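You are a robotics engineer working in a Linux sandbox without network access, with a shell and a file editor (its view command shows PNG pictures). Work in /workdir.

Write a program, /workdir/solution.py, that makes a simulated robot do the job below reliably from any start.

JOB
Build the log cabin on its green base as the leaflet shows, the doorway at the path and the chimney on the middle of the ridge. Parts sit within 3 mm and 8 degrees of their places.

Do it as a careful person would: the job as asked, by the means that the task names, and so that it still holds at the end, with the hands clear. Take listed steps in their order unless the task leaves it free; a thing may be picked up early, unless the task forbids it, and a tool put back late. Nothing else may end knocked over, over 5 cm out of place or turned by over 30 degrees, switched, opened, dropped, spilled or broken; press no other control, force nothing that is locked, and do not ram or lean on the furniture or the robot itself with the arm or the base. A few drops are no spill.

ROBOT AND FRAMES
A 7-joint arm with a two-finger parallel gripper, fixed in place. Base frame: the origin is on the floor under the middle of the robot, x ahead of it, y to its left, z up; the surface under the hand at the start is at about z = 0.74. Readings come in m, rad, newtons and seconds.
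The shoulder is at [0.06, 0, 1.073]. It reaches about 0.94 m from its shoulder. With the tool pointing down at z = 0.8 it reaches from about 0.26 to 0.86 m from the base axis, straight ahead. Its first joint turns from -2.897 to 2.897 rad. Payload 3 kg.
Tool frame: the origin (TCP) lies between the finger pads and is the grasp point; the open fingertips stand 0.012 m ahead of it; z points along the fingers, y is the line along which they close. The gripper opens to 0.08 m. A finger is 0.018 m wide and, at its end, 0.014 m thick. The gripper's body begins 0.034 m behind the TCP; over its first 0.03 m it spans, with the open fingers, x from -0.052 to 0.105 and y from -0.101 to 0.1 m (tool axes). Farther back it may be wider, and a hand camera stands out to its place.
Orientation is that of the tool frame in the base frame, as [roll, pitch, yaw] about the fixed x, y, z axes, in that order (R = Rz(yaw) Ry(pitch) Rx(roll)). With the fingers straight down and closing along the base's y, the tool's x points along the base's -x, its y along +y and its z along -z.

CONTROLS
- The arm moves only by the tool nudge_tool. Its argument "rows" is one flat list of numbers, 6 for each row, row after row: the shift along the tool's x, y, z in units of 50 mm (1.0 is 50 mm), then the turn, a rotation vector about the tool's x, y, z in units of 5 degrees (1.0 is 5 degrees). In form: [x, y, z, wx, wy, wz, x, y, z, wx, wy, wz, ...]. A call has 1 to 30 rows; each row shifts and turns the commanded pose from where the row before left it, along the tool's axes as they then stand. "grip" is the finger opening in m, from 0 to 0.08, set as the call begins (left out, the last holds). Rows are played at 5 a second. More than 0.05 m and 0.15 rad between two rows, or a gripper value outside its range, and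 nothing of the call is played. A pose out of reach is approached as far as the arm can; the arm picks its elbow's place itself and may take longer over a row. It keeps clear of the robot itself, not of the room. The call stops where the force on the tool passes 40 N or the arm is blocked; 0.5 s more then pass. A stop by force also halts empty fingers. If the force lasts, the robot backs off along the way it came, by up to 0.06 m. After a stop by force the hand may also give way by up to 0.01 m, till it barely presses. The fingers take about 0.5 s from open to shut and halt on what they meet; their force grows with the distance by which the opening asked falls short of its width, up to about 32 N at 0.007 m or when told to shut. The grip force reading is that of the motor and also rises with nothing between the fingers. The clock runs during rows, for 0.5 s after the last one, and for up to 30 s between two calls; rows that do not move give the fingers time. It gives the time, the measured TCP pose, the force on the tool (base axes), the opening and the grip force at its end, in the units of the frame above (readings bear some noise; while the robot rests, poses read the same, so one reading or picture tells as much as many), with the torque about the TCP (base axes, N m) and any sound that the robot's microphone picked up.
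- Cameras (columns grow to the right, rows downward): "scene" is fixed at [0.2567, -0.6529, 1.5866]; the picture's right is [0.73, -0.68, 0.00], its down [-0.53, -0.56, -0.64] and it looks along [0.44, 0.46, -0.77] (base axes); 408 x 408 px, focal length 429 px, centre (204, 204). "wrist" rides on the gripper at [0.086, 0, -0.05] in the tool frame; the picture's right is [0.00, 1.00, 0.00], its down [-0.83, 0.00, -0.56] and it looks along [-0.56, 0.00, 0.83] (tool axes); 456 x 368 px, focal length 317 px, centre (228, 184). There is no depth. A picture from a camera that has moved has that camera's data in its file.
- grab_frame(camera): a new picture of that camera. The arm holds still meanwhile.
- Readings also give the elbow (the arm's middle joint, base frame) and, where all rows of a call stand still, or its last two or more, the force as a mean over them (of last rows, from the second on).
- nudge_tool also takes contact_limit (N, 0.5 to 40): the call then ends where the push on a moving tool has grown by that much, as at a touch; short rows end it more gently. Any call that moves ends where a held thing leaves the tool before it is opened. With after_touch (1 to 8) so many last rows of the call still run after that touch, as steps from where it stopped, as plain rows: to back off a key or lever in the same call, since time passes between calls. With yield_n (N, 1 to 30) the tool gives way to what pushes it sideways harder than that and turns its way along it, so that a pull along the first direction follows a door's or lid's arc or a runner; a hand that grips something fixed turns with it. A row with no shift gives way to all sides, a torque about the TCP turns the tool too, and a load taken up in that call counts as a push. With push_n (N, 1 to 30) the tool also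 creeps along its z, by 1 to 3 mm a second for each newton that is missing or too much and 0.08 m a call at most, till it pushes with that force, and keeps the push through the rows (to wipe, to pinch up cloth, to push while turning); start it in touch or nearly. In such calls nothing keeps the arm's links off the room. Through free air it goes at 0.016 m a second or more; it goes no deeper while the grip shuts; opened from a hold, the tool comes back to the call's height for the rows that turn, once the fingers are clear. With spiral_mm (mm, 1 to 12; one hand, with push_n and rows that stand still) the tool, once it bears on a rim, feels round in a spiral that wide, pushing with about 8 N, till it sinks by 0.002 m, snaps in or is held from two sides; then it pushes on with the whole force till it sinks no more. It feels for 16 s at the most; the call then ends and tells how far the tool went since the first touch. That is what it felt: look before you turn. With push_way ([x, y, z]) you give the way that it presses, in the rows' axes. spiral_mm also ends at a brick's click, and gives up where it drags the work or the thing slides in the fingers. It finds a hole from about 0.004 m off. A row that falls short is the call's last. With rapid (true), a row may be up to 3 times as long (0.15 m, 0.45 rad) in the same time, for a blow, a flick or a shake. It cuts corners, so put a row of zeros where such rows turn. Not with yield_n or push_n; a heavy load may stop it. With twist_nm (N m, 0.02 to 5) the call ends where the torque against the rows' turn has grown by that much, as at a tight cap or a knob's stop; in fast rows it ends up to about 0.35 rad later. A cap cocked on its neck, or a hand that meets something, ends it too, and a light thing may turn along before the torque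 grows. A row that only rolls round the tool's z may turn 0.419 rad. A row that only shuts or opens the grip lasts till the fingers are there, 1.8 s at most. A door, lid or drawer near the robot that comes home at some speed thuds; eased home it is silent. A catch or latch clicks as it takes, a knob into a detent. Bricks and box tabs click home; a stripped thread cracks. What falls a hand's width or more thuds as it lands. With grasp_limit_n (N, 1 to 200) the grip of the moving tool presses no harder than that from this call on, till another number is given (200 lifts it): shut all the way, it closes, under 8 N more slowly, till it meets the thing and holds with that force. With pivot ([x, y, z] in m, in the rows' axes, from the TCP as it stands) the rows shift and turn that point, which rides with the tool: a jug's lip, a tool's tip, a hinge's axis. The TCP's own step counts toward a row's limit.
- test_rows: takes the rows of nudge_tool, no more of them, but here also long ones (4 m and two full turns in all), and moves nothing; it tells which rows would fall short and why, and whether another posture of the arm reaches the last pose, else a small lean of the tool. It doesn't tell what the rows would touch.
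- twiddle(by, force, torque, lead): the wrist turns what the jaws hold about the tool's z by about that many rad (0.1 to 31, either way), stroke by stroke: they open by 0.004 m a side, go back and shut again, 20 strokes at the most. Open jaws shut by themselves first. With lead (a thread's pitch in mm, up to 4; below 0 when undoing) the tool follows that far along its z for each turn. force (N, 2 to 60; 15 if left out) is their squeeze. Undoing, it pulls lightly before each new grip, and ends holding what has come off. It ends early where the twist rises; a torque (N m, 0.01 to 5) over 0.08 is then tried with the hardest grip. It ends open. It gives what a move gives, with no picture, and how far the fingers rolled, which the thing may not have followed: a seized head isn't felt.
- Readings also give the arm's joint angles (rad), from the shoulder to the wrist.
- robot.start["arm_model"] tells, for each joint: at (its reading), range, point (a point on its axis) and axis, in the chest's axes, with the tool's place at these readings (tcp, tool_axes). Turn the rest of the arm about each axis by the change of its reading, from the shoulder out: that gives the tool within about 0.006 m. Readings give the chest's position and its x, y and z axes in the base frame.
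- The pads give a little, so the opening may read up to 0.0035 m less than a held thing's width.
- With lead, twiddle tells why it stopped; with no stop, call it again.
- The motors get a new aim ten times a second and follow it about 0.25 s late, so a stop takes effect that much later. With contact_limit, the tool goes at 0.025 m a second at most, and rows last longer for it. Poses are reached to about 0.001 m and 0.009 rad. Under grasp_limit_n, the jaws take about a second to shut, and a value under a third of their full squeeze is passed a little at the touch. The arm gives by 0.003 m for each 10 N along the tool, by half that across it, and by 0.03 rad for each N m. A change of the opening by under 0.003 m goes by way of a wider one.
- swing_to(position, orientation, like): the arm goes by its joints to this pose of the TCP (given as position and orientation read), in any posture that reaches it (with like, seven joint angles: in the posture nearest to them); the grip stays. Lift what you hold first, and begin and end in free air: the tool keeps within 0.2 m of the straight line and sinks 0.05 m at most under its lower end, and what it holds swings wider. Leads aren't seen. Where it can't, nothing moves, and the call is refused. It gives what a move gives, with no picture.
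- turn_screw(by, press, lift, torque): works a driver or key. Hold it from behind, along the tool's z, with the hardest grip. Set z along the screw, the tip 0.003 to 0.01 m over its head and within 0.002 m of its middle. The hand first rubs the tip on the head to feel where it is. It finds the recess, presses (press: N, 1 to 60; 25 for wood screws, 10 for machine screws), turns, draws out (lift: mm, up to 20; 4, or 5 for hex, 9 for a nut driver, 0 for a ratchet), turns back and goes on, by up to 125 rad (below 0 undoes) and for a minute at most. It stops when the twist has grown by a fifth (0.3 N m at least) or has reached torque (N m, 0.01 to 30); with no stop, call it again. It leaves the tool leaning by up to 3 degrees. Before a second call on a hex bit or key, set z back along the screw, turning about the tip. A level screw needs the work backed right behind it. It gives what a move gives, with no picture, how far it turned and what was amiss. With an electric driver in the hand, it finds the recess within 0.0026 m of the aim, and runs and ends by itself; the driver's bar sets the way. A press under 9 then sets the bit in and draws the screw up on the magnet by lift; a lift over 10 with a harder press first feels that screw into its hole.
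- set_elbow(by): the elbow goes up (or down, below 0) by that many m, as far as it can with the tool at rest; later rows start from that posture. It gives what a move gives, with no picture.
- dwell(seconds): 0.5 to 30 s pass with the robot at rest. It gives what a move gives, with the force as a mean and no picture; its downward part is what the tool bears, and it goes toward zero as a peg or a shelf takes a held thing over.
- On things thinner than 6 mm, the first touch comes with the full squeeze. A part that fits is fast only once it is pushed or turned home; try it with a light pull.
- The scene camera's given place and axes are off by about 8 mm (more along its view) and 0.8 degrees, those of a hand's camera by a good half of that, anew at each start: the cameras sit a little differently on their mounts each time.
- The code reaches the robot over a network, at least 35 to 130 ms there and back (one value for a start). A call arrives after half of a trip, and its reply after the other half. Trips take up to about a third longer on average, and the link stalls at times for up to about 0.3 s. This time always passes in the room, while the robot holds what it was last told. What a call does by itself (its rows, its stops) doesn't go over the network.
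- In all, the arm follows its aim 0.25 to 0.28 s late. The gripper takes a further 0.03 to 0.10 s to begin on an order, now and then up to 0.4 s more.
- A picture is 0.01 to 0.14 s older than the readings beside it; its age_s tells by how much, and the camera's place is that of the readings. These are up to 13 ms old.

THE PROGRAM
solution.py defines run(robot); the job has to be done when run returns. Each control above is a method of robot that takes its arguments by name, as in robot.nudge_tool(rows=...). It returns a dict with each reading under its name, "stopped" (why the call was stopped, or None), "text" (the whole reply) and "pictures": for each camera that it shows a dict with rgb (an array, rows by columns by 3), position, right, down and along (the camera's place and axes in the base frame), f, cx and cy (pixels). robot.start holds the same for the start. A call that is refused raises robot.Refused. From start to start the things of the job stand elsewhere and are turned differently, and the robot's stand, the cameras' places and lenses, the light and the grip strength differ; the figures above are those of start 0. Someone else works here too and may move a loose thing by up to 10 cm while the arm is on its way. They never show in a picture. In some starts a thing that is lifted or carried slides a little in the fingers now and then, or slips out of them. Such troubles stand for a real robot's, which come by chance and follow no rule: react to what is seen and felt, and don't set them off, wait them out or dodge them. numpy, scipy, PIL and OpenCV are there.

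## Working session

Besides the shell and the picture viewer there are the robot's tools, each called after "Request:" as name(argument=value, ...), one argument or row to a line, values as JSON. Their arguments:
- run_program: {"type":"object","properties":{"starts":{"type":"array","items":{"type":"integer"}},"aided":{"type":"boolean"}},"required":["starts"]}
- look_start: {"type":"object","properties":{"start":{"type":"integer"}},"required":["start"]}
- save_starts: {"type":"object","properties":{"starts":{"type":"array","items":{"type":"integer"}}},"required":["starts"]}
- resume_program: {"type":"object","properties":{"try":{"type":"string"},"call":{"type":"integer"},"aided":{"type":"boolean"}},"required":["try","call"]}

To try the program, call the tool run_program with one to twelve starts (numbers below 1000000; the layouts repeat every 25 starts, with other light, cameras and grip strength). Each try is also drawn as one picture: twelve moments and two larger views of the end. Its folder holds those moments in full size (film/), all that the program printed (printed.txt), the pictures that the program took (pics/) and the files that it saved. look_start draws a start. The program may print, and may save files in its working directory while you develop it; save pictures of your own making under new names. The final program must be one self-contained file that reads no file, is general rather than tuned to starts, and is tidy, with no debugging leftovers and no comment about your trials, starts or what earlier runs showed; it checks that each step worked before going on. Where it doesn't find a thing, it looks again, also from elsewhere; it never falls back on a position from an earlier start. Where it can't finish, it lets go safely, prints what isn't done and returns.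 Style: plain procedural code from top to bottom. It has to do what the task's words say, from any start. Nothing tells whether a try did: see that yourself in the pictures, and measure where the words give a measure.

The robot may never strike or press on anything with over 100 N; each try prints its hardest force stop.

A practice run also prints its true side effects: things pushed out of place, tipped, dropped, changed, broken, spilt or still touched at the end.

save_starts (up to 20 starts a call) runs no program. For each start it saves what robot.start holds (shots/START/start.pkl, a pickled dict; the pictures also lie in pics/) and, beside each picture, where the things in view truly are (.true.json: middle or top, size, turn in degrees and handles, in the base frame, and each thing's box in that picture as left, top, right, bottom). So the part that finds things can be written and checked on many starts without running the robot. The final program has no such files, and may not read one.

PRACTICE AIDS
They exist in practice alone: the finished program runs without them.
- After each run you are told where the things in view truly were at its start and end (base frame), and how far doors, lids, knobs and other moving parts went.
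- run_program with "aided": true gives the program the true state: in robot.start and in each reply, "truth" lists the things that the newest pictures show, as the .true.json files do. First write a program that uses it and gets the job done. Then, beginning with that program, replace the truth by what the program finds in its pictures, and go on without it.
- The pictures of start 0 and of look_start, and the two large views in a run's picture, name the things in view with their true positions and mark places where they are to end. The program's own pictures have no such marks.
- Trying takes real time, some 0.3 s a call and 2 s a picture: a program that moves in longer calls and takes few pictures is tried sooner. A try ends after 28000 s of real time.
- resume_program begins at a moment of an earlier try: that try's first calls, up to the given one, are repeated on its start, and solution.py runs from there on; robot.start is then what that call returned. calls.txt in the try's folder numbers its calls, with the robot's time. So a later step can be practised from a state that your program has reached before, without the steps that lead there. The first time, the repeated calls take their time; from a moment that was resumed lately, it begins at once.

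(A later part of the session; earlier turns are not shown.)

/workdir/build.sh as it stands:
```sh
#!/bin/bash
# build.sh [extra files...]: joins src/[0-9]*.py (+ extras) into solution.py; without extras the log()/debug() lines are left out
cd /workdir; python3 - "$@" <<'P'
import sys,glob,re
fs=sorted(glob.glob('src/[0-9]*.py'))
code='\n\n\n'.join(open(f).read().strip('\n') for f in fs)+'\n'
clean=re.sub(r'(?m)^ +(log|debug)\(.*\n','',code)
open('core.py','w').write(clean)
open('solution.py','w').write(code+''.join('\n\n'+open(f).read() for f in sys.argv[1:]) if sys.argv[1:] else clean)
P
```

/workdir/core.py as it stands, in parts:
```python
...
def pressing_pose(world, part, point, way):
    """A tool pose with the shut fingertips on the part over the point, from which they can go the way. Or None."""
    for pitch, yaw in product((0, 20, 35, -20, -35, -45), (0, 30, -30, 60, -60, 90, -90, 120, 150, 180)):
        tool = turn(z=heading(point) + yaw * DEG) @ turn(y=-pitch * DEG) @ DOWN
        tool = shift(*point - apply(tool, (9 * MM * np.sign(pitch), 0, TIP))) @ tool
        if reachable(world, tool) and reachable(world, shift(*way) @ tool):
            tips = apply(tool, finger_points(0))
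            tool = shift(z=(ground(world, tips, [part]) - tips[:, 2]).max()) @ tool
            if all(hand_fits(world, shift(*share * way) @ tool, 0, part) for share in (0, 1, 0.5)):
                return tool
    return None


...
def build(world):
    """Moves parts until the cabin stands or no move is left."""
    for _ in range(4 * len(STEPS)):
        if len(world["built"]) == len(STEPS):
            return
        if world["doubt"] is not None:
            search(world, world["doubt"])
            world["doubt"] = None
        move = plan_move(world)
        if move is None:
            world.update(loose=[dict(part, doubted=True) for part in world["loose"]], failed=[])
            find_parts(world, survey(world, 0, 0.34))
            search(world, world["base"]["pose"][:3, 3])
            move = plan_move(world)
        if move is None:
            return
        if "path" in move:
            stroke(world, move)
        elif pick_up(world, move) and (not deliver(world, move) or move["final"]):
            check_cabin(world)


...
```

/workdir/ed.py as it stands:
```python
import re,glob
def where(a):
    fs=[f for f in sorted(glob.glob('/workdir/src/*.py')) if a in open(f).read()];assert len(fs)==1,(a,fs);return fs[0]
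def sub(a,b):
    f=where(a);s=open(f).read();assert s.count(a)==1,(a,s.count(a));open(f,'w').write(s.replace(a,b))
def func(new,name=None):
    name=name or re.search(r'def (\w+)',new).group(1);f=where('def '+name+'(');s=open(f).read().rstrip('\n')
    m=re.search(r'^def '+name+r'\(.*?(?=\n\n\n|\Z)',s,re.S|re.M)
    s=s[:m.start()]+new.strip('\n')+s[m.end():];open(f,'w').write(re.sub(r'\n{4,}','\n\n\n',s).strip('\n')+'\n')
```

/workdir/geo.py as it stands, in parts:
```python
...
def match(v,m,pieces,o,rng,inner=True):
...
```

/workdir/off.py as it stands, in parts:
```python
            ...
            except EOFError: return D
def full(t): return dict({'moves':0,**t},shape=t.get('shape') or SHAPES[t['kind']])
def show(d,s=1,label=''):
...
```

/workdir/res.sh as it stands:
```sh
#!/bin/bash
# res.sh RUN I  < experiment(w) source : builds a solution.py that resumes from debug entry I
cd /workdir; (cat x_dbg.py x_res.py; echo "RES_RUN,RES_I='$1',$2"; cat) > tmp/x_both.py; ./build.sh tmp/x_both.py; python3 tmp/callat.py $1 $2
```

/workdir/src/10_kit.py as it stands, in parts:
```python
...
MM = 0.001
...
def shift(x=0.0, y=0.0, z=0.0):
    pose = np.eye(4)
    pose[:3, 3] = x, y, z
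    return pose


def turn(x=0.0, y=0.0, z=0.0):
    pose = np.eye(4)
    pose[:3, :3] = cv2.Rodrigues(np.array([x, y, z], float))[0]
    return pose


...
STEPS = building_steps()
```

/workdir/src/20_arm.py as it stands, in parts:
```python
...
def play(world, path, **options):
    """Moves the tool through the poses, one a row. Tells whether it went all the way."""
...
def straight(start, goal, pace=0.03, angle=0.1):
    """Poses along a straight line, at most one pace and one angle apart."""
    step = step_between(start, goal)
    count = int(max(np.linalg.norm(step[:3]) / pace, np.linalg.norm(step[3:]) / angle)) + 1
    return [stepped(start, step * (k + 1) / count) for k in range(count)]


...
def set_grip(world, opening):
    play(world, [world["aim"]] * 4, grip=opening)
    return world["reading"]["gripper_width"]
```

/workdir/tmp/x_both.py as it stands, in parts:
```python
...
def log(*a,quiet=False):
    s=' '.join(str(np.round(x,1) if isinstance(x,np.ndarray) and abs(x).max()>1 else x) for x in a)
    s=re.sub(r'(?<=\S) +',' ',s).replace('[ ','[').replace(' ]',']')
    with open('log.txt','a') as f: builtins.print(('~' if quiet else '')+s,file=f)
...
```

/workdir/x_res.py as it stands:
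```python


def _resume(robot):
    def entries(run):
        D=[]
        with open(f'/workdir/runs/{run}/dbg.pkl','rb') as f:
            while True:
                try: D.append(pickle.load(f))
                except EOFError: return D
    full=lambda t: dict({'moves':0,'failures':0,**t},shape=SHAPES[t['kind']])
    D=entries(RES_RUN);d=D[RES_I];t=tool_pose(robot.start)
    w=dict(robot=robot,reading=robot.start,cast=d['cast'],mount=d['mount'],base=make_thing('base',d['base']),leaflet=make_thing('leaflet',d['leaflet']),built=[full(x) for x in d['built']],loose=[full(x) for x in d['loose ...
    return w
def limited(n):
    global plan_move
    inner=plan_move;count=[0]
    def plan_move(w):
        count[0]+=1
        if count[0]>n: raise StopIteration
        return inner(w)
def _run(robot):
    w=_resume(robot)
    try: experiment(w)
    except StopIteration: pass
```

```bash
cd /workdir && python3 - <<'E'
from ed import *
sub('''product((0, 20, 35, -20, -35, -45), (0, 30, -30, 60, -60, 90, -90, 120, 150, 180)):''','''product((0, 20, 35, -20, -35, -45), (0, 15, -15, 30, -30, 60, -60, 90, -90, 120, 150, 180)):''')
E
sed -i "s/{'moves':0,'failures':0,\*\*t}/{'doubted':False,**t}/" x_res.py; sed -i "s/{'moves':0,\*\*t}/{'doubted':False,**t}/" off.py; ./res.sh 033_start66 63 <<'E'
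def experiment(w):
    limited(11);build(w)
E
```

```text
63 check 542.1 ['317']
```

Request:
resume_program(
  try="033_start66",
  call=317,
)

```text
start 66: the program ran to its end; ended at 1139 s after 177 calls; force stops 0; side effects: none; picture: runs/036_start66/film.png
truly, at the start (base frame, m): cabin base middle [0.692, 0.019, 0.757], turned -94.0 degrees; side wall log middle [0.496, 0.349, 0.756], turned 29.0 degrees; side wall log middle [0.603, 0.313, 0.759], turned -90.0 degrees; side wall log middle [0.648, 0.313, 0.759], turned -90.0 degrees; side wall log middle [0.693, 0.313, 0.759], turned -90.0 degrees; side wall log middle [0.738, 0.313, 0.759], turned -90.0 degrees; side wall log middle [0.837, 0.404, 0.747], turned -63.0 degrees; door log middle [0.588, 0.183, 0.759], turned -25.0 degrees; end wall log middle [0.491, -0.147, 0.75], turned -101.0 degrees; door log middle [0.639, 0.169, 0.759], turned -90.0 degrees; end wall log middle [0.589, -0.192, 0.759], turned 67.0 degrees; door log middle [0.747, 0.183, 0.759], turned -22.0 degrees; end wall log middle [0.647, -0.179, 0.759], turned -90.0 degrees; door log middle [0.803, 0.159, 0.759], turned 68.0 degrees; end wall log middle [0.692, -0.179, 0.759], turned -90.0 degrees; cabin gable middle [0.739, -0.166, 0.77], turned -86.0 degrees
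truly, at the end (base frame, m): cabin base middle [0.692, 0.019, 0.757], turned -94.0 degrees; side wall log middle [0.704, -0.022, 0.803], turned -4.0 degrees; side wall log middle [0.709, 0.058, 0.803], turned 176.0 degrees; side wall log middle [0.704, -0.022, 0.822], turned -4.0 degrees; side wall log middle [0.704, -0.022, 0.783], turned 176.0 degrees; side wall log middle [0.71, 0.058, 0.783], turned 176.0 degrees; side wall log middle [0.431, 0.375, 0.747], turned -49.0 degrees; door log middle [0.639, 0.063, 0.774], turned -94.0 degrees; end wall log middle [0.636, 0.023, 0.812], turned -93.0 degrees; door log middle [0.633, -0.017, 0.793], turned -94.0 degrees; end wall log middle [0.778, 0.013, 0.774], turned 86.0 degrees; door log middle [0.633, -0.017, 0.774], turned -93.0 degrees; end wall log middle [0.778, 0.014, 0.793], turned -94.0 degrees; end wall log middle [0.778, 0.013, 0.812], turned -93.0 degrees; cabin gable middle [0.739, -0.166, 0.77], turned -86.0 degrees; roof panel middle [0.694, -0.309, 0.76], turned 0.0 degrees
```

```bash
cd /workdir; grep -v "^~\|search\|check" runs/036_start66/log.txt | cut -c1-150
```

```text
12 side log t 542.3 from [685.2 162.6 765.6] [-0.1 1. 0.] grasp [-20. -8. 0.] [0. 1. -0.] 39 [0. -1. 0.] False
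   0 close [0. 0.7 -0. 0. 0. -0.1] 0.88
   1 close [-0.1 -0. -0.1 0. 0.1 0.1] 0.87
   aside 0.0185
   2 hold [-0. -0.3 -0.1 0. 0.1 0.] 0.87
   3 hold [-0.1 0.4 0.2 -0. 0.1 0.3] 0.85
   seat [-0.79 0.12 -0.4 0.03 0.02 0.15] [0.0, 0.1, 1.6] 0.0185 es on the row's line, as far along as the tool got
   seen side log [432.1 254.1 748.4] 0.84
12 side log t 609.5 from [432.1 254.1 748.4] [-0. 1. 0.] grasp [61.1 -9.3 0.] [-0.77 0.64 -0.] 39 [1. 0. -0.] False
   6 close [0.3 0.9 -0.2 -0. -0. 0.1] 0.81
   7 close [-0.2 -0.8 0.3 0.1 0. -0.1] 0.82
   aside 0.018
   8 hold [-0.3 0.2 0.4 -0. 0. -0.2] 0.8
   9 hold [-0. 0.1 -0.5 -0.1 0.1 -0.6] 0.78
   seat [0.33 0.88 0.15 -0.15 0.13 0.1] [0.3, -0.4, 0.6] 0.018 es on the row's line, as far along as the tool got
   seen side log [430.2 333.7 830.6] 0.74
12 side log t 681.9 from [430.2 333.7 830.6] [1. 0. 0.] grasp [55.8 0. 6.9] [-0.64 0. -0.77] 34 [0. 0. 1.] False
   12 close [-0.7 -0.1 1.2 0.5 0.1 -0.] 0.81
   13 close [0.4 0. -0.4 -1. -0.2 -0.] 0.83
   aside 0.0142
   14 hold [0.3 0.3 0.3 -0.1 -0.4 -0.2] 0.76
   SHORT [0.6 0.2 0. 2.2 0.5 1.1 -1.8] [442.4 323.3 925.5] stopped in row 12: the held thing left t
   DROPPED 700.0 [442.4 323.3 925.5] 0.0001
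   seen side log [355.1 364.8 749.9] 0.85
12 side log t 722.2 from [355.1 364.8 749.9] [-0. -0. 1.] grasp [-20. 0. 6.] [0. 0. -1.] 34 [-0. -0. 1.] True
   19 close [-0.2 -0.3 -0. 0.2 -0.1 0.1] 0.88
   20 close [0. 0. -0.2 -0. 0.2 -0.] 0.85
   21 hold [-0.1 -0. -5.2 -0. 5.5 0.] 0.7
   seat [0.27 -0.45 -0.17 0.09 -0.03 -0.03] [-0.6, -0.7, 0.6] 0.0135 es on the row's line, as far along as the tool got
13 side log t 757.9 from [836.7 403.9 748.] [0.01 1. -0.] stroke [-140. 0. 0.] [0.62 0.34 -0.71]
   23 close [0.2 -0.5 0.1 -0. -0.4 -0.5] 0.82
   stroke [63. -0.3 -15.] [0.8, 0.7, -0.1] stopped in row 23: the force on the tool changed by as much 
   seen side log [825.3 408.7 748.1] 0.83
13 side log t 820.6 from [825.3 408.7 748.1] [-0. 1. 0.] stroke [-135.2 -36.2 -0.] [0.4 0.41 -0.82]
   26 close [-0.4 -0.6 0.4 0.2 0.2 0.2] 0.66
   stroke [0.2 -0. -7.1] [1.5, -0.5, 3.8] 
   seen side log [820.7 417.7 747.8] 0.84
13 side log t 874.5 from [820.7 417.7 747.8] [0. 1. 0.] stroke [-100. 0. -0.] [0.4 0.41 -0.82]
   29 close [-0.4 -0.2 -0.6 0.1 0.2 -0.] 0.55
   stroke [1.9 -0.6 -5.8] [1.7, 0.1, 4.3] 
   seen side log [777.2 432.8 747.5] 0.82
13 side log t 930.5 from [777.2 432.8 747.5] [0.01 1. 0.] stroke [-86.6 -50. 0.] [0.15 0.31 -0.94]
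   32 close [-0.3 0. -0.2 0. 0.1 -0.2] 0.65
   stroke [3.4 5.4 -14.8] [-0.6, -1.2, 1.5] stopped in row 25: the force on the tool changed by as much 
   seen side log [762.6 435.5 747.7] 0.84
13 side log t 981.7 from [762.6 435.5 747.7] [0. 1. 0.] stroke [-135.2 -36.2 -0.] [0.15 0.31 -0.94]
   35 close [-0. -0.3 -0.1 0. 0. 0.1] 0.61
   stroke [-0.8 1. 0.3] [0.8, 0.4, 1.7] 
   seen side log [641.7 437.8 747.8] 0.82
13 side log t 1022.2 from [641.7 437.8 747.8] [-0. 1. 0.] grasp [-50. -14.5 0.] [0. 1. -0.] 39 [0. -1. 0.] False
   38 close [-0.2 0.2 -0.2 0.3 0. -0.1] 0.67
   39 close [-0.2 -0.2 0.1 0. 0. 0.1] 0.66
   40 close [-0. -0. 0.3 0. -0. -0.] 0.73
   aside 0.0181
   41 hold [-0. -0.1 -0. -0. -0. 0.3] 0.87
   42 hold [0. -0.3 0.1 0. -0. -0.1] 0.87
   seat [0.1 -1. -0.1 -0. 0.2 -0.3] [-0.4, -0.3, 0.0] 0.0181 es on the row's line, as far along as the tool got
   seen side log [430.9 374.7 748.5] 0.82
13 side log t 1094.2 from [430.9 374.7 748.5] [-0.01 1. 0.] grasp [60.3 -10.3 0.] [-0.71 0.71 -0.] 39 [1. 0. -0.] False
   45 close [0.1 1. 0. -0.3 -0. 0.4] 0.76
   blocked [-0.3 0.6 -8.6 -0. -0.1 0.3] [-0.3, 0.2, 0.7] stopped in row 6: the force on the tool 
   seen side log [430.9 374.6 747.7] 0.84
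```

```bash
cd /workdir && python3 - <<'E'
from ed import *
sub('''    """Moves parts until the cabin stands or no move is left."""
    for _ in range(4 * len(STEPS)):
        if len(world["built"]) == len(STEPS):
            return
''','''    """Moves parts until the cabin stands, no move is left, or too many moves have gone into one step."""
    moves = [0] * len(STEPS)
    while len(world["built"]) < len(STEPS) and max(moves) < 24:
        moves[len(world["built"])] += 1
''')
E
cat > x_drop.py <<'E'

_seat,_nw,_pm=seat,new_world,plan_move
def new_world(robot):
    w=_nw(robot);w['rng']=np.random.default_rng(int(robot.start['pictures']['scene']['rgb'].sum())+SEED)
    w['drops']=set(w['rng'].choice(np.arange(2,19),2,replace=False).tolist());w['n']=0;log('drops',w['drops']);return w
def seat(w,grasp,goal):
    if len(w['built']) in w['drops']:
        w['drops'].remove(len(w['built']));w['n']=0
        way=(w['held']['pose']-goal)[:3,3]*(1,1,0);way*=w['rng'].uniform(0,.05)/np.linalg.norm(way)
        play(w,straight(w['aim'],shift(*way)@w['aim']@turn(z=w['rng'].normal()*.15)))
        log('   TESTDROP',way/MM)
        set_grip(w,grasp['width']+.008);set_grip(w,0)
        return False
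    return _seat(w,grasp,goal)
def plan_move(w):
    w['n']+=1
    if len(w['built'])>w.get('top',0): w['top']=len(w['built']);w['n']=0
    if w['n']>10: raise SystemError('stalled')
    return _pm(w)
SEED=0
E
cat x_dbg.py x_drop.py > tmp/x_both.py; ./build.sh tmp/x_both.py; timeout 500 python3 fake.py 7 | tail -3
```

```text
The cabin is built.
FAKE: 1285 s 629 calls 0.5 0.4 0.7 0.5 0.9 0.7 1.1 0.3 0.4 1.1 0.5 0.3 0.4 1.4 1.7 1.2 0.5 0.6 0.9
real 111 MB 329
```

Request:
run_program(
  starts=[50,51,53,54,57,58,60,52],
)

```text
start 50: the program ran to its end; ended at 1363 s after 702 calls; force stops 1, the hardest at 40 N; side effects: none; picture: runs/037_start50/film.png
truly, at the start (base frame, m): cabin base middle [0.694, -0.036, 0.757], turned -92.0 degrees; side wall log middle [0.533, 0.307, 0.758], turned -108.0 degrees; side wall log middle [0.603, 0.265, 0.759], turned -91.0 degrees; side wall log middle [0.648, 0.264, 0.759], turned -91.0 degrees; side wall log middle [0.693, 0.264, 0.759], turned -91.0 degrees; side wall log middle [0.738, 0.263, 0.759], turned -91.0 degrees; side wall log middle [0.858, 0.253, 0.755], turned 35.0 degrees; door log middle [0.566, 0.156, 0.759], turned 115.0 degrees; end wall log middle [0.5, -0.203, 0.75], turned 102.0 degrees; door log middle [0.619, 0.124, 0.759], turned 0.0 degrees; end wall log middle [0.602, -0.229, 0.759], turned -90.0 degrees; door log middle [0.699, 0.12, 0.759], turned -91.0 degrees; end wall log middle [0.647, -0.229, 0.759], turned -90.0 degrees; door log middle [0.753, 0.129, 0.759], turned 56.0 degrees; end wall log middle [0.692, -0.229, 0.759], turned -90.0 degrees; cabin gable middle [0.737, -0.229, 0.77], turned -90.0 degrees
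truly, at the end (base frame, m): cabin base middle [0.694, -0.036, 0.757], turned -92.0 degrees; side wall log middle [0.711, 0.004, 0.822], turned 178.0 degrees; side wall log middle [0.708, -0.076, 0.783], turned 178.0 degrees; side wall log middle [0.71, 0.003, 0.783], turned 178.0 degrees; side wall log middle [0.708, -0.076, 0.822], turned 178.0 degrees; side wall log middle [0.711, 0.003, 0.803], turned 178.0 degrees; side wall log middle [0.708, -0.076, 0.803], turned -2.0 degrees; door log middle [0.637, -0.074, 0.793], turned 88.0 degrees; end wall log middle [0.638, -0.034, 0.812], turned 88.0 degrees; door log middle [0.64, 0.006, 0.793], turned -92.0 degrees; end wall log middle [0.78, -0.039, 0.774], turned -92.0 degrees; door log middle [0.637, -0.074, 0.774], turned -92.0 degrees; end wall log middle [0.781, -0.039, 0.793], turned -92.0 degrees; door log middle [0.639, 0.006, 0.774], turned 88.0 degrees; end wall log middle [0.78, -0.039, 0.812], turned -92.0 degrees; cabin gable middle [0.781, -0.038, 0.843], turned -92.0 degrees
The cabin is built.

start 51: the program ran to its end; ended at 1101 s after 670 calls; force stops 0; side effects: none; picture: runs/037_start51/film.png
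truly, at the start (base frame, m): cabin base middle [0.67, 0.015, 0.757], turned -90.0 degrees; side wall log middle [0.395, 0.274, 0.75], turned 83.0 degrees; side wall log middle [0.593, 0.328, 0.759], turned -89.0 degrees; side wall log middle [0.638, 0.328, 0.759], turned -89.0 degrees; side wall log middle [0.683, 0.329, 0.759], turned -89.0 degrees; side wall log middle [0.728, 0.329, 0.759], turned -89.0 degrees; side wall log middle [0.773, 0.33, 0.759], turned -89.0 degrees; door log middle [0.47, 0.124, 0.75], turned 148.0 degrees; end wall log middle [0.46, -0.095, 0.75], turned 69.0 degrees; door log middle [0.622, 0.161, 0.759], turned -31.0 degrees; end wall log middle [0.603, -0.179, 0.759], turned -90.0 degrees; door log middle [0.677, 0.159, 0.759], turned -70.0 degrees; end wall log middle [0.648, -0.179, 0.759], turned -90.0 degrees; door log middle [0.733, 0.159, 0.759], turned -165.0 degrees; end wall log middle [0.693, -0.179, 0.759], turned -90.0 degrees; cabin gable middle [0.412, -0.241, 0.762], turned 97.0 degrees
truly, at the end (base frame, m): cabin base middle [0.639, 0.041, 0.757], turned -90.0 degrees; side wall log middle [0.655, 0.001, 0.822], turned 0.0 degrees; side wall log middle [0.654, 0.001, 0.803], turned -180.0 degrees; side wall log middle [0.655, 0.081, 0.783], turned 180.0 degrees; side wall log middle [0.654, 0.001, 0.783], turned 180.0 degrees; side wall log middle [0.655, 0.081, 0.803], turned -180.0 degrees; side wall log middle [0.655, 0.081, 0.822], turned 180.0 degrees; door log middle [0.584, 0.081, 0.793], turned 90.0 degrees; end wall log middle [0.725, 0.041, 0.793], turned 90.0 degrees; door log middle [0.583, 0.001, 0.774], turned -90.0 degrees; end wall log middle [0.584, 0.041, 0.812], turned -90.0 degrees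; door log middle [0.583, 0.001, 0.793], turned -90.0 degrees; end wall log middle [0.726, 0.041, 0.812], turned -90.0 degrees; door log middle [0.584, 0.081, 0.774], turned 90.0 degrees; end wall log middle [0.726, 0.041, 0.774], turned -90.0 degrees; cabin gable middle [0.725, 0.04, 0.843], turned 90.0 degrees
The cabin is built.

start 53: the program ran to its end; ended at 1134 s after 628 calls; force stops 0; side effects: none; picture: runs/037_start53/film.png
truly, at the start (base frame, m): cabin base middle [0.688, -0.037, 0.757], turned -84.0 degrees; side wall log middle [0.488, 0.258, 0.756], turned 174.0 degrees; side wall log middle [0.601, 0.275, 0.759], turned -92.0 degrees; side wall log middle [0.645, 0.274, 0.759], turned -92.0 degrees; side wall log middle [0.69, 0.273, 0.759], turned -92.0 degrees; side wall log middle [0.735, 0.271, 0.759], turned -92.0 degrees; side wall log middle [0.78, 0.27, 0.759], turned -92.0 degrees; door log middle [0.48, 0.146, 0.75], turned 78.0 degrees; end wall log middle [0.557, -0.229, 0.759], turned -90.0 degrees; door log middle [0.603, 0.119, 0.759], turned -141.0 degrees; end wall log middle [0.602, -0.25, 0.759], turned 96.0 degrees; door log middle [0.695, 0.128, 0.759], turned -92.0 degrees; end wall log middle [0.647, -0.229, 0.759], turned -90.0 degrees; door log middle [0.757, 0.127, 0.759], turned -92.0 degrees; end wall log middle [0.692, -0.229, 0.759], turned -90.0 degrees; cabin gable middle [0.466, -0.186, 0.762], turned -68.0 degrees
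truly, at the end (base frame, m): cabin base middle [0.688, -0.037, 0.757], turned -84.0 degrees; side wall log middle [0.699, 0.004, 0.803], turned 6.0 degrees; side wall log middle [0.707, -0.076, 0.803], turned -174.0 degrees; side wall log middle [0.707, -0.076, 0.783], turned -174.0 degrees; side wall log middle [0.698, 0.004, 0.783], turned -174.0 degrees; side wall log middle [0.698, 0.005, 0.822], turned -174.0 degrees; door log middle [0.628, -0.003, 0.793], turned -84.0 degrees; end wall log middle [0.773, -0.028, 0.812], turned -84.0 degrees; door log middle [0.636, -0.083, 0.793], turned 96.0 degrees; end wall log middle [0.773, -0.029, 0.793], turned 96.0 degrees; door log middle [0.636, -0.082, 0.774], turned -84.0 degrees; end wall log middle [0.632, -0.043, 0.812], turned -84.0 degrees; door log middle [0.628, -0.003, 0.774], turned -84.0 degrees; end wall log middle [0.773, -0.029, 0.774], turned -84.0 degrees; cabin gable middle [0.773, -0.027, 0.843], turned 96.0 degrees; roof panel middle [0.707, -0.068, 0.853], turned -174.0 degrees
The cabin is built.

start 54: the program ran to its end; ended at 1146 s after 632 calls; force stops 0; side effects: none; picture: runs/037_start54/film.png
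truly, at the start (base frame, m): cabin base middle [0.62, -0.085, 0.757], turned -90.0 degrees; side wall log middle [0.436, 0.223, 0.755], turned -160.0 degrees; side wall log middle [0.553, 0.213, 0.759], turned -90.0 degrees; side wall log middle [0.598, 0.213, 0.759], turned -90.0 degrees; side wall log middle [0.643, 0.213, 0.759], turned -90.0 degrees; side wall log middle [0.688, 0.213, 0.759], turned -90.0 degrees; side wall log middle [0.733, 0.213, 0.759], turned -90.0 degrees; door log middle [0.473, 0.064, 0.755], turned -12.0 degrees; end wall log middle [0.49, -0.237, 0.759], turned 123.0 degrees; door log middle [0.605, 0.037, 0.759], turned -3.0 degrees; end wall log middle [0.552, -0.279, 0.759], turned -90.0 degrees; door log middle [0.704, 0.089, 0.759], turned 124.0 degrees; end wall log middle [0.599, -0.295, 0.759], turned 80.0 degrees; door log middle [0.772, 0.093, 0.75], turned 88.0 degrees; end wall log middle [0.642, -0.279, 0.759], turned -90.0 degrees; cabin gable middle [0.687, -0.279, 0.77], turned -90.0 degrees
truly, at the end (base frame, m): cabin base middle [0.62, -0.085, 0.757], turned -90.0 degrees; side wall log middle [0.635, -0.045, 0.783], turned 180.0 degrees; side wall log middle [0.635, -0.125, 0.822], turned 180.0 degrees; side wall log middle [0.635, -0.045, 0.803], turned -180.0 degrees; side wall log middle [0.635, -0.125, 0.783], turned 180.0 degrees; side wall log middle [0.635, -0.125, 0.803], turned -180.0 degrees; side wall log middle [0.635, -0.045, 0.822], turned 180.0 degrees; door log middle [0.564, -0.125, 0.793], turned -91.0 degrees; end wall log middle [0.706, -0.085, 0.774], turned -90.0 degrees; door log middle [0.564, -0.125, 0.774], turned -90.0 degrees; end wall log middle [0.706, -0.085, 0.793], turned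 -90.0 degrees; door log middle [0.564, -0.045, 0.793], turned 90.0 degrees; end wall log middle [0.564, -0.085, 0.812], turned 90.0 degrees; door log middle [0.564, -0.045, 0.774], turned 90.0 degrees; end wall log middle [0.706, -0.084, 0.812], turned -90.0 degrees; cabin gable middle [0.564, -0.085, 0.844], turned 90.0 degrees
CRASH SystemError('stalled')

start 57: the program ran to its end; ended at 1637 s after 801 calls; force stops 0; side effects: none; picture: runs/037_start57/film.png
truly, at the start (base frame, m): cabin base middle [0.608, -0.089, 0.757], turned -86.0 degrees; side wall log middle [0.478, 0.237, 0.758], turned 118.0 degrees; side wall log middle [0.552, 0.218, 0.759], turned -91.0 degrees; side wall log middle [0.597, 0.217, 0.759], turned -91.0 degrees; side wall log middle [0.639, 0.248, 0.759], turned -97.0 degrees; side wall log middle [0.687, 0.216, 0.759], turned -91.0 degrees; side wall log middle [0.796, 0.258, 0.755], turned 45.0 degrees; door log middle [0.493, 0.102, 0.759], turned 31.0 degrees; end wall log middle [0.507, -0.279, 0.759], turned -90.0 degrees; door log middle [0.573, 0.058, 0.759], turned 144.0 degrees; end wall log middle [0.552, -0.279, 0.759], turned -90.0 degrees; door log middle [0.632, 0.086, 0.759], turned -101.0 degrees; end wall log middle [0.597, -0.279, 0.759], turned -90.0 degrees; door log middle [0.694, 0.058, 0.759], turned -91.0 degrees; end wall log middle [0.642, -0.279, 0.759], turned -90.0 degrees; cabin gable middle [0.416, -0.269, 0.762], turned 90.0 degrees
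truly, at the end (base frame, m): cabin base middle [0.608, -0.089, 0.757], turned -86.0 degrees; side wall log middle [0.626, -0.129, 0.803], turned 4.0 degrees; side wall log middle [0.621, -0.049, 0.783], turned -176.0 degrees; side wall log middle [0.62, -0.049, 0.822], turned -176.0 degrees; side wall log middle [0.626, -0.129, 0.822], turned -176.0 degrees; side wall log middle [0.626, -0.129, 0.783], turned -176.0 degrees; side wall log middle [0.621, -0.049, 0.803], turned 4.0 degrees; door log middle [0.55, -0.053, 0.793], turned -86.0 degrees; end wall log middle [0.552, -0.094, 0.812], turned -86.0 degrees; door log middle [0.555, -0.134, 0.793], turned 94.0 degrees; end wall log middle [0.694, -0.084, 0.793], turned -86.0 degrees; door log middle [0.555, -0.133, 0.774], turned -86.0 degrees; end wall log middle [0.694, -0.084, 0.812], turned -86.0 degrees; door log middle [0.55, -0.053, 0.774], turned -86.0 degrees; end wall log middle [0.694, -0.084, 0.774], turned -86.0 degrees; cabin gable middle [0.694, -0.084, 0.843], turned 94.0 degrees
The cabin is built.

start 58: the program ran to its end; ended at 1085 s after 604 calls; force stops 0; side effects: none; picture: runs/037_start58/film.png
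truly, at the start (base frame, m): cabin base middle [0.624, -0.094, 0.757], turned -87.0 degrees; side wall log middle [0.553, 0.213, 0.759], turned -90.0 degrees; side wall log middle [0.598, 0.213, 0.759], turned -90.0 degrees; side wall log middle [0.648, 0.273, 0.759], turned -88.0 degrees; side wall log middle [0.688, 0.213, 0.759], turned -90.0 degrees; side wall log middle [0.733, 0.213, 0.759], turned -90.0 degrees; end wall log middle [0.475, -0.298, 0.757], turned -143.0 degrees; door log middle [0.58, 0.086, 0.759], turned 92.0 degrees; end wall log middle [0.553, -0.279, 0.759], turned -90.0 degrees; door log middle [0.627, 0.055, 0.759], turned -3.0 degrees; end wall log middle [0.598, -0.279, 0.759], turned -90.0 degrees; door log middle [0.757, 0.085, 0.755], turned 18.0 degrees; end wall log middle [0.643, -0.279, 0.759], turned -90.0 degrees; cabin gable middle [0.688, -0.279, 0.77], turned -90.0 degrees; roof panel middle [0.644, -0.409, 0.76], turned 0.0 degrees; cabin gable middle [0.733, -0.279, 0.77], turned -90.0 degrees
truly, at the end (base frame, m): cabin base middle [0.624, -0.094, 0.757], turned -87.0 degrees; side wall log middle [0.637, -0.053, 0.783], turned -177.0 degrees; side wall log middle [0.638, -0.053, 0.803], turned -178.0 degrees; side wall log middle [0.641, -0.133, 0.783], turned -178.0 degrees; side wall log middle [0.642, -0.133, 0.822], turned -178.0 degrees; side wall log middle [0.639, -0.053, 0.822], turned -178.0 degrees; side wall log middle [0.642, -0.133, 0.803], turned -178.0 degrees; door log middle [0.566, -0.056, 0.793], turned 92.0 degrees; end wall log middle [0.71, -0.09, 0.793], turned -87.0 degrees; door log middle [0.57, -0.137, 0.774], turned 93.0 degrees; end wall log middle [0.569, -0.096, 0.812], turned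 -88.0 degrees; door log middle [0.566, -0.056, 0.774], turned -87.0 degrees; end wall log middle [0.71, -0.09, 0.774], turned -87.0 degrees; door log middle [0.57, -0.136, 0.793], turned 92.0 degrees; end wall log middle [0.711, -0.09, 0.812], turned -88.0 degrees; cabin gable middle [0.792, -0.105, 0.759], turned -95.0 degrees
The arm keeps its posture.
Not done. Still to be placed: gable, roof panel, roof panel, chimney

start 60: the program ran to its end; ended at 1329 s after 718 calls; force stops 0; side effects: none; picture: runs/037_start60/film.png
truly, at the start (base frame, m): cabin base middle [0.493, 0.519, 0.757], turned -40.0 degrees; side wall log middle [0.101, 0.573, 0.75], turned 18.0 degrees; side wall log middle [0.24, 0.683, 0.759], turned -45.0 degrees; side wall log middle [0.272, 0.715, 0.759], turned -45.0 degrees; side wall log middle [0.304, 0.746, 0.759], turned -45.0 degrees; side wall log middle [0.336, 0.778, 0.759], turned -45.0 degrees; side wall log middle [0.367, 0.81, 0.759], turned -45.0 degrees; door log middle [0.255, 0.5, 0.75], turned -19.0 degrees; end wall log middle [0.437, 0.26, 0.75], turned 112.0 degrees; door log middle [0.305, 0.573, 0.759], turned 89.0 degrees; end wall log middle [0.576, 0.357, 0.759], turned 143.0 degrees; door log middle [0.402, 0.641, 0.759], turned 31.0 degrees; end wall log middle [0.62, 0.367, 0.759], turned -45.0 degrees; door log middle [0.479, 0.707, 0.759], turned 172.0 degrees; end wall log middle [0.652, 0.398, 0.759], turned -45.0 degrees; cabin gable middle [0.683, 0.43, 0.77], turned -45.0 degrees
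truly, at the end (base frame, m): cabin base middle [0.493, 0.519, 0.757], turned -40.0 degrees; side wall log middle [-0.009, 0.578, 0.75], turned 1.0 degrees; side wall log middle [0.464, 0.175, 0.75], turned -69.0 degrees; side wall log middle [0.273, 0.696, 0.759], turned -22.0 degrees; side wall log middle [0.534, 0.506, 0.783], turned -130.0 degrees; side wall log middle [0.336, 0.778, 0.759], turned -45.0 degrees; side wall log middle [0.367, 0.81, 0.759], turned -45.0 degrees; door log middle [0.426, 0.502, 0.774], turned -40.0 degrees; end wall log middle [0.549, 0.586, 0.774], turned 140.0 degrees; door log middle [0.549, 0.233, 0.75], turned -67.0 degrees; end wall log middle [0.589, 0.101, 0.799], turned 70.0 degrees; door log middle [0.488, 0.451, 0.774], turned -40.0 degrees; end wall log middle [0.62, 0.367, 0.759], turned -45.0 degrees; door log middle [0.301, 0.583, 0.759], turned 153.0 degrees; end wall log middle [0.306, 0.327, 0.75], turned -43.0 degrees; cabin gable middle [0.683, 0.43, 0.77], turned -45.0 degrees
CRASH SystemError('stalled')

start 52: the program ran to its end; ended at 1349 s after 778 calls; force stops 0; side effects: none; picture: runs/037_start52/film.png
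truly, at the start (base frame, m): cabin base middle [0.627, 0.016, 0.757], turned -88.0 degrees; side wall log middle [0.427, 0.357, 0.755], turned -176.0 degrees; side wall log middle [0.553, 0.315, 0.759], turned -93.0 degrees; side wall log middle [0.598, 0.313, 0.759], turned -93.0 degrees; side wall log middle [0.642, 0.311, 0.759], turned -93.0 degrees; side wall log middle [0.687, 0.308, 0.759], turned -93.0 degrees; side wall log middle [0.732, 0.306, 0.759], turned -93.0 degrees; door log middle [0.458, 0.142, 0.747], turned -59.0 degrees; end wall log middle [0.507, -0.179, 0.759], turned -90.0 degrees; door log middle [0.57, 0.156, 0.759], turned -120.0 degrees; end wall log middle [0.552, -0.179, 0.759], turned -90.0 degrees; door log middle [0.66, 0.141, 0.759], turned 16.0 degrees; end wall log middle [0.603, -0.157, 0.759], turned 102.0 degrees; door log middle [0.716, 0.178, 0.759], turned 122.0 degrees; end wall log middle [0.642, -0.179, 0.759], turned -90.0 degrees; cabin gable middle [0.789, -0.183, 0.759], turned -98.0 degrees
truly, at the end (base frame, m): cabin base middle [0.55, 0.004, 0.757], turned -87.0 degrees; side wall log middle [0.562, 0.046, 0.822], turned 3.0 degrees; side wall log middle [0.563, 0.045, 0.783], turned -176.0 degrees; side wall log middle [0.567, -0.035, 0.783], turned -177.0 degrees; side wall log middle [0.567, -0.035, 0.803], turned -177.0 degrees; side wall log middle [0.562, 0.045, 0.803], turned -177.0 degrees; door log middle [0.492, 0.041, 0.793], turned -87.0 degrees; end wall log middle [0.636, 0.009, 0.793], turned -87.0 degrees; door log middle [0.491, 0.041, 0.774], turned 93.0 degrees; end wall log middle [0.636, 0.009, 0.774], turned -87.0 degrees; end wall log middle [0.494, 0.002, 0.812], turned 93.0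 degrees; door log middle [0.497, -0.038, 0.793], turned 93.0 degrees; end wall log middle [0.635, 0.01, 0.812], turned -87.0 degrees; cabin gable middle [0.494, 0.002, 0.843], turned -87.0 degrees; roof panel middle [0.564, 0.039, 0.853], turned -177.0 degrees; cabin gable middle [0.636, 0.01, 0.843], turned -87.0 degrees
The cabin is built.
```

```bash
cd /workdir; cat > td.sh <<'E'
#!/bin/bash
# td.sh RUN : what follows each drop, up to the next good placement
python3 - "$1" <<'P'
import sys,re
L=[l.rstrip() for l in open(f'/workdir/runs/{sys.argv[1]}/log.txt') if not l.startswith('~')]
on=False;step=-1;cur='';out=''
for l in L:
    m=re.match(r'(\d+) (\w)\w+( \w+)? t (\S+) from \[(.*?)\] \[(.*?)\]',l)
    if m:
        if on and int(m[1])>step: on=False;print(out[:1100]);out=''
        cur=m
        if on: out+=f' || {m[1]}{m[2]} ({",".join(x.split(".")[0] for x in m[5].split())}) [{m[6]}]'+('F' if l.endswith('True') else '')
        continue
    if 'DROP' in l and not on: on=True;step=int(cur[1]);out=f'{cur[1]}{cur[2]} t{cur[4]} '+('T' if 'TEST' in l else 'real')+':';continue
    if not on: continue
    w=l.split()
    if w[1:2] in(['close'],['check'],['hold']): out+=f' {dict(close="c",check="k",hold="h")[w[1]]}{w[0]}={w[-1][1:]}'
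    elif w[1:2]==['search']: out+=' ?'+w[0]
    elif w[0] in('seen','miss','gone'): out+=' '+re.sub(r'(\d\d)\.\d*',r'\1',l.strip()).replace(' log','')
    elif w[0] in('seat','rub'): out+=' '+w[0][0].upper()+w[3]
    elif w[0]!='DROPPED': out+=' '+' '.join(w[:4] if w[0] in('WRONG','blocked') else w[:2] if w[1:2]==['FOLLOW'] else w[:1])
if out: print(out[:1500])
P
E
chmod +x td.sh; for s in 50 51 53 54 57 58 60 52; do echo "== $s"; ./td.sh 037_start$s; done
```

```text
== 50
3s t159.0 real: k15=.85 ?16 ?17 seen side [714 236 756] 0.78 || 3s (648,264,759) [0. -0.01 1.]F c18=.82 c19=.85 SHORT k20=.87 ?21 ?22 seen side [648 264 758] 0.75 || 3s (604,265,758) [0. -0.01 1.]F c23=.83 c24=.86 h25=.67 S-1.3 k26=.76
4s t242.9 T: k29=.72 ?30 ?31 seen side [699 42 772] 0.82 || 4s (648,264,758) [0. 0.01 1.]F c32=.82 c33=.87 h34=.69 S-0.37 k35=.75
9s t493.8 real: k63=.71 k64=.67 ?65 ?66 seen side [433 264 749] 0.83 || 9s (433,264,749) [0. -0.01 1.]F c67=.82 c68=.84 h69=.66 S-0.68 k70=.66
12s t625.0 real: k83=.68 k84=.66 ?85 ?86 seen side [696 240 756] 0.74 || 12s (696,240,756) [-0. 1. 0.01] c87=.75 c88=.8 aside h89=.63 h90=.74 S-0.44 ?91 ?92 seen side [653 224 838] 0.81 || 12s (653,224,838) [1. 0. -0.] c93=.83 c94=.82 aside h95=.35 h96=.72 S5.4 ?97 ?98 seen side [654 227 758] 0.8 || 12s (654,227,758) [-0. -0.04 1.]F c99=.8 c100=.83 h101=.64 S-0.9 k102=.68
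13s t973.4 T: k111=.71 k112=.69 ?113 ?114 seen side [679 91 756] 0.83 || 13s (679,91,756) [-0. 1. 0.] unwound c115=.83 c116=.81 aside h117=.7 unwound h118=.66 S0.32 ?119 ?120 seen side [656 226 839] 0.77 || 13s (656,226,839) [1. 0. -0.] c121=.83 c122=.8 aside h123=.82 h124=.74 S-4.2 ?125 ?126 seen side [652 226 757] 0.77 || 13s (652,226,757) [-0. -0.03 1.]F c127=.87 c128=.84 h129=.61 S-0.94 k130=.69
== 51
8s t423.4 T: 47 FOLLOW k48=.63 k49=.65 ?50 ?51 seen side [648 33 814] 0.71 || 8s (648,33,814) [-0.01 -0.01 1.]F c52=.72 c53=.67 c54=.69 h55=.82 S-0.32 k56=.74
15g t725.8 T: k83=.89 ?84 ?85 seen gable [449 59 748] 0.87 || 15g (449,59,748) [-0. -1. -0.] c86=.81 aside h87=.72 h88=.79 S0.5 ?89 ?90 seen gable [526 238 758] 0.89 || 15g (526,238,758) [0. 0.85 0.52] c91=.94 stroke ?92 ?93 seen gable [501 237 762] 0.88 || 15g (501,237,762) [0. -0. 1.]F c94=.94 c95=.95 h96=.91 S0.8 k97=.87 k98=.83
16r t876.2 real: k101=.86 ?102 ?103 seen roof panel [621 -308 761] 0.83 || 16r (621,-308,761) [-0. 0. 1.]F c104=.93 c105=.92 h106=.92 S0.1 k107=.83
17r t988.4 real: k115=.88 ?116 ?117 seen roof panel [664 -245 761] 0.86 || 17r (664,-245,761) [-0. -0.01 1.]F c118=.94 c119=.94 h120=.85 S-0.37 k121=.81
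== 53
2e t159.1 T: k15=.54 ?16 ?17 seen end [766 -48 784] 0.74 || 2e (766,-48,784) [-0.01 -0.02 1.]F c18=.73 c19=.7 h20=.7 S4. R0.1 k21=.6
3s t226.9 T: 24 FOLLOW k25=.67 ?26 ?27 seen side [703 -41 782] 0.8 || 3s (703,-41,782) [0.09 -0. 1.]F c28=.83 c29=.59 c30=.82 h31=.77 S0.42 k32=.77
== 54
15g t608.9 T: 70 FOLLOW k71=.78 k72=.84 ?73 ?74 seen gable [595 -121 853] 0.84 || 15g (595,-121,853) [-0.01 0. 1.]F c75=.91 c76=.94 h77=.92 S1.2 k78=.86
== 57
13s t492.8 T: k57=.71 ?58 ?59 seen side [636 101 757] 0.86 || 13s (636,101,757) [0. 1. -0.] c60=.82 c61=.71 aside h62=.74 h63=.82 S0.14 ?64 ?65 seen side [619 174 839] 0.8 || 13s (619,174,839) [1. 0. 0.] c66=.83 c67=.84 aside h68=.31 h69=.76 S-4.3 ?70 ?71 seen side [619 178 759] 0.79 || 13s (619,178,759) [-0. -0.03 1.]F c72=.82 c73=.88 h74=.73 S-0.68 k75=.68
16r t743.4 T: k86=.45 k87=.41 k88=.43 WRONG [15] ?89 ?90 miss gable [551 -92 845] 0.48 miss gable [551 -92 845] 0.48 ?91 miss gable [551 -92 845] 0.48 miss gable [551 -92 845] 0.48 ?92 miss gable [551 -92 845] 0.45 miss gable [551 -92 845] 0.45 seen gable [551 -92 843] 0.75 miss roof panel [635 -85 869] 0.49 buried 0.0 || 15g (551,-92,843) [-0. 0. 1.]F c93=.33 blocked [-1.3 1.3 -51.3 ?94 ?95 seen gable [551 -93 844] 0.51 seen roof panel [622 -89 869] 0.67 || 15g (551,-93,844) [0. -0.01 1.] c96=.83 c97=.31 c98=.78 aside h99=.29 h100=.81 S20.8 ?101 ?102 seen gable [578 -327 780] 0.71 || 15r (622,-89,869) [-0.03 -0.05 1.] c103=.06 blocked [2.1 0.5 -50.3 ?104 ?105 miss roof panel [662 -185 819] 0.41 ?106 miss roof panel [638 -210 803] 0.44 buried 0.0 ?107 miss roof panel [645 -208 761] 0.45 buried 0.13 miss roof panel [644 -208 770] 0.43 buried 0.01 miss roof panel [646 -208 754] 0.43 buried 0.19 || 15g (578,-327,780) [0.09 -0.01 1.]F c108=.87 c109=.93 h110=.92 S0.48 111 FOLLOW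 k112=.83 ?113 ?114 miss roof panel [662 -185 820] 0.43 ?115 miss roof panel [640 -208 804] 0.47 seen roof panel
18c t1507.1 real: k138=.79 ?139 ?140 seen chimney [501 -252 765] 0.74 || 18c (501,-252,765) [0.05 1. 0.05] c141=.83 c142=.83 aside h143=.8 h144=.74 S38.5 ?145 ?146 seen chimney [536 -289 771] 0.81 || 18c (536,-289,771) [-0. -0. 1.]F c147=.85 c148=.91 h149=.89 S0.64 k150=.82 END
== 58
5d t229.3 T: k23=.68 ?24 ?25 seen door [609 -95 773] 0.84 || 5s (637,-52,784) [0. 0. 1.] c26=.8 c27=.72 aside h28=.71 h29=.85 S-0.18 ?30 ?31 seen side [324 -186 750] 0.88 || 4d (609,-95,773) [0. 1. -0.] c32=.9 aside h33=.78 h34=.83 S-0.27 ?35 ?36 seen door [549 90 757] 0.76 || 4s (453,236,755) [0.05 -0.01 1.]F c37=.86 c38=.89 h39=.82 S-0.24 k40=.72 || 5d (757,84,755) [-0.31 0. 0.95] c41=.88 c42=.87 aside h43=.29 h44=.34 S-1. ?45 ?46 seen door [530 231 759] 0.8 || 5d (530,231,759) [-0. -0.02 1.]F c47=.91 c48=.86 h49=.61 S-0.3 k50=.75
14g t811.0 T: k91=.62 ?92 ?93 miss gable [791 -105 764] 0.45 ?94 miss gable [791 -106 764] 0.44 miss gable [791 -106 764] 0.44 miss gable [791 -112 762] 0.41 ?95 miss gable [791 -106 764] 0.41 miss gable [791 -105 760] 0.42 miss gable [791 -105 760] 0.43 || 14g (732,-279,772) [0. -0. 1.]F c96=.93 c97=.86 h98=.92 S-0.1 k99=.91 seen roof panel [644 -409 760] 0.78 seen roof panel [611 -559 757] 0.87 miss gable [793 -104 757] 0.44 seen chimney [448 -451 762] 0.83 ?100 ?101 seen gable [791 -105 759] 0.53 END
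== 60
6d t357.6 T: k39=.6 ?40 ?41 miss door [408 500 774] 0.57 buried 0.22 miss door [404 505 772] 0.41 buried 0.08 ?42 miss door [408 500 773] 0.53 buried 0.22 miss door [408 500 783] 0.48 ?43 miss door [404 502 773] 0.48 buried 0.17 miss door [407 500 783] 0.44 miss door [415 496 800] 0.41 miss door [405 501 775] 0.44 buried 0.19 seen roof panel [744 307 760] 0.76 seen roof panel [845 206 758] 0.81 seen gable [683 430 770] 0.81 seen gable [715 462 770] 0.82 seen side [240 682 758] 0.73 seen side [367 810 758] 0.76 seen side [303 746 758] 0.76 seen side [335 778 758] 0.79 seen end [651 398 758] 0.8 seen end [619 366 758] 0.78 seen end [576 357 758] 0.77 miss door [400 503 787] 0.45 seen chimney [652 197 769] 0.8 miss door [404 500 773] 0.44 buried 0.16 miss door [385 498 773] 0.4 ?44 ?45 miss door [406 498 784] 0.47 miss door [403 500 778] 0.52 buried 0.15 miss door [406 498 783] 0.47 ?46 miss door [406 498 781] 0.49 miss door [404 502 772] 0.45 buried 0.17 seen door [406 498 781] 0.53 || 6d (406,498,781) [-1. -0.01 0.01] c47=.59 blocked [-0.2 -2. -51.4 ?48 ?49 miss door [407 500 774] 0.5
== 52
8s t429.2 T: 41 FOLLOW k42=.61 ?43 ?44 seen side [559 -3.9 793] 0.62 || 8s (559,-3,793) [0.24 0.94 0.26] c45=.67 c46=.46 c47=.64 aside h48=.67 h49=.78 S-0.7 ?50 ?51 seen side [362 351 831] 0.83 || 8s (687,308,759) [0. -0.01 1.]F c52=.82 c53=.9 h54=.68 S-0.63 k55=.72
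17r t1097.6 T: k117=.9 ?118 ?119 seen roof panel [574 -90 772] 0.63 || 17r (574,-90,772) [-0.01 0.32 0.95]F c120=.93 || 17r (574,-89,771) [-0.01 0.49 0.87]F c121=.9 c122=.88 h123=.9 S0.1 k124=.85 k125=.85Traceback (most recent call last):
  File "<stdin>", line 16, in <module>
IndexError: list index out of range
Traceback (most recent call last):
  File "<stdin>", line 16, in <module>
IndexError: list index out of range
```

```bash
cd /workdir && sed -i 's/    if not on: continue/    if not on or not l: continue/' td.sh; ./lg.sh 037_start54 | cut -c1-330 | grep -A7 "^1[678]" | head -9; grep -B12 -A3 "unwound" runs/037_start50/log.txt | grep -v "^~ .*miss\|elbow" | cut -c1-140 | head -30; grep -n "SHORT.*stopped\|blocked" runs/037_start50/log.txt | cut -c1-160;  grep -B3 -A1 REFUSED runs/037_start58/log.txt | cut -c1-150
```

```text
16r t691 (644,-409): c79=86 c80=88 TESTDROP [0.5 -20.1 -0.] DROPPED 716.2 [607.9 -64.8 937.] 0.0 k81=44 k82=48 k83=52 WRONG [13] ?84 ?85 miss roof panel [637.1 -49.7 854.3] 0.48 miss side log [628.2 -32.3 774.4] 0.73 buried 0.1 miss side log [659.4 -32.2 774.1] 0.46 buried 0.03 miss side log [659.4 -32.2 774.1] 0.46 buried 0.03 
13r t782 (637,-50) up0.0,-0.5*: c88=87 c89=91 aside h90=91 h91=94 S0.1 ?92 ?93 seen roof panel [623.3 195.6 761.] 0.85
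13g t837 (707,-83)*: c94=90 c95=91 aside h96=92 h97=91 S0.2 ?98 ?99 seen gable [343.5 -363.7 762.4] 0.89
13g t876 (564,-83)*: c100=91 c101=95 aside h102=94 h103=95 S1.3 ?104 ?105 seen gable [403.7 276.7 762.4] 0.9
13s t916 (657,-32)*: c106=12(4/90) blocked [1.3 -2.3 -51.4 0. -0.1 0.] [-0.2, -0.7, -0.8] ?107 ?108 seen side log [635.1 -44.2 823.1] 0.74
13s t934 (635,-44): c109=68 c110=55 c111=68 h112=68 S-0.0 k113=66
14g t972 (343,-363): c114=93 c115=88 SHORT [-0.5 0.2 -0.2 2.4 0.1 0.6 -1.7] [454.6 -323.3 896.8] stopped in row 10: the held thing left t DROPPED 989.3 [450.4 -326.6 921.2] 0.0 k116=62 ?117 ?118 seen gable [419.2 -450.4 748.4] 0.87
14g t1002 (403,276): c119=92 c120=88 h121=93 S10.3 R5.3 R3.2 R0.8 k122=88
   111 check [-0.8 0.5 -0.4 0. 0. 0.2] 0.71
~   SHORT [0.5 0.4 -0.5 1.8 0.4 1. 1.2] [696.5 33. 986.3] 
~   112 check [-0.3 -0. -0.2 0.1 -0.1 -0.7] 0.68
~   112 check [0.3 0.1 -0. 0.3 -0.1 -0.7] 0.65
   112 check [-0.9 0.3 0.1 0. 0. 0.2] 0.69
~   SHORT [0.4 0.3 -0.4 1.9 0.1 1.2 -0.1] [602.7 19.4 952.8] 
   113 search
~   SHORT [0.4 0.2 -0.3 2.1 -0.3 0.9 -1.2] [617.2 -1. 971.] 
   114 search
   seen side log [679.6 91.1 756.3] 0.83
13 side log t 1017.3 from [679.6 91.1 756.3] [-0. 1. 0.] grasp [61.1 -9.3 0.] [-0.77 0.64 -0.] 39 [1. 0. -0.] False
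~   SHORT [0.5 0.5 -0.2 2.3 -2.2 0.5 -0.3] [585.6 126.5 796.3] 
   unwound [-0.6 -0.4 0.5 2.3 0.2 1.2 -0.2]
~   SHORT [-0.6 0.7 0.9 2.4 -2.3 1. -0.7] [584.4 122.7 795.] 
   115 close [0.3 -0.1 0.7 0.1 0.1 -0.2] 0.83
   116 close [0.1 1.7 0. 0. -0.1 0.1] 0.81
~   width 0.0186 [-0.1, -0.5, 0.1] [-0.05 -0.8] [-0.08 -0.83]
   aside 0.0186
   117 hold [-0. 0.1 -0.2 0.1 -0.2 1.2] 0.7
   unwound [-0.6 -0.4 0.5 2.3 0.2 1.2 -0.2]
~   SHORT [-0. 0.4 0.3 2.1 -2. -0. 1.8] [642.9 222.3 939.6] 
   118 hold [0.4 -0.4 -0.6 0.1 -0.1 0.4] 0.66
   seat [0.65 -0.08 0.32 -0.07 0.01 -0.13] [-0.2, -0.2, 0.3] 0.0186 es on the row's line, as far along as the tool got
87:   SHORT [0.3 0.6 -0. 1.7 0. 0.8 -0.9] [705.6 167.9 850.6] stopped in row 8: the held thing left th
109:   SHORT [0.3 0.6 0. 1.9 -0. 0.7 -0.9] [667.1 187.6 849.7] stopped in row 8: the held thing left th
252:   SHORT [0.4 0.4 0.2 2.5 -0.2 0.3 -1.4] [444.2 248.7 781.4] stopped in row 1: the held thing left th
319:   SHORT [0.2 0.5 0. 2. 0.9 0.5 -0.2] [681.3 199.9 890.9] stopped in row 17: the held thing left t
~   width 0.0413 [-0.1, 0.2, 0.0] [-0.05 0.36] [0.03 0.31]
   aside 0.0413
   53 hold [0.3 0.5 0.2 0.1 -0. -0.] 0.82
   REFUSED swing [1.9 0.7 -2.2 2.3 0.5 1.3 -0.5]
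   unwound [1.9 0.7 -2.2 2.3 0.5 1.3 -0.5]
```

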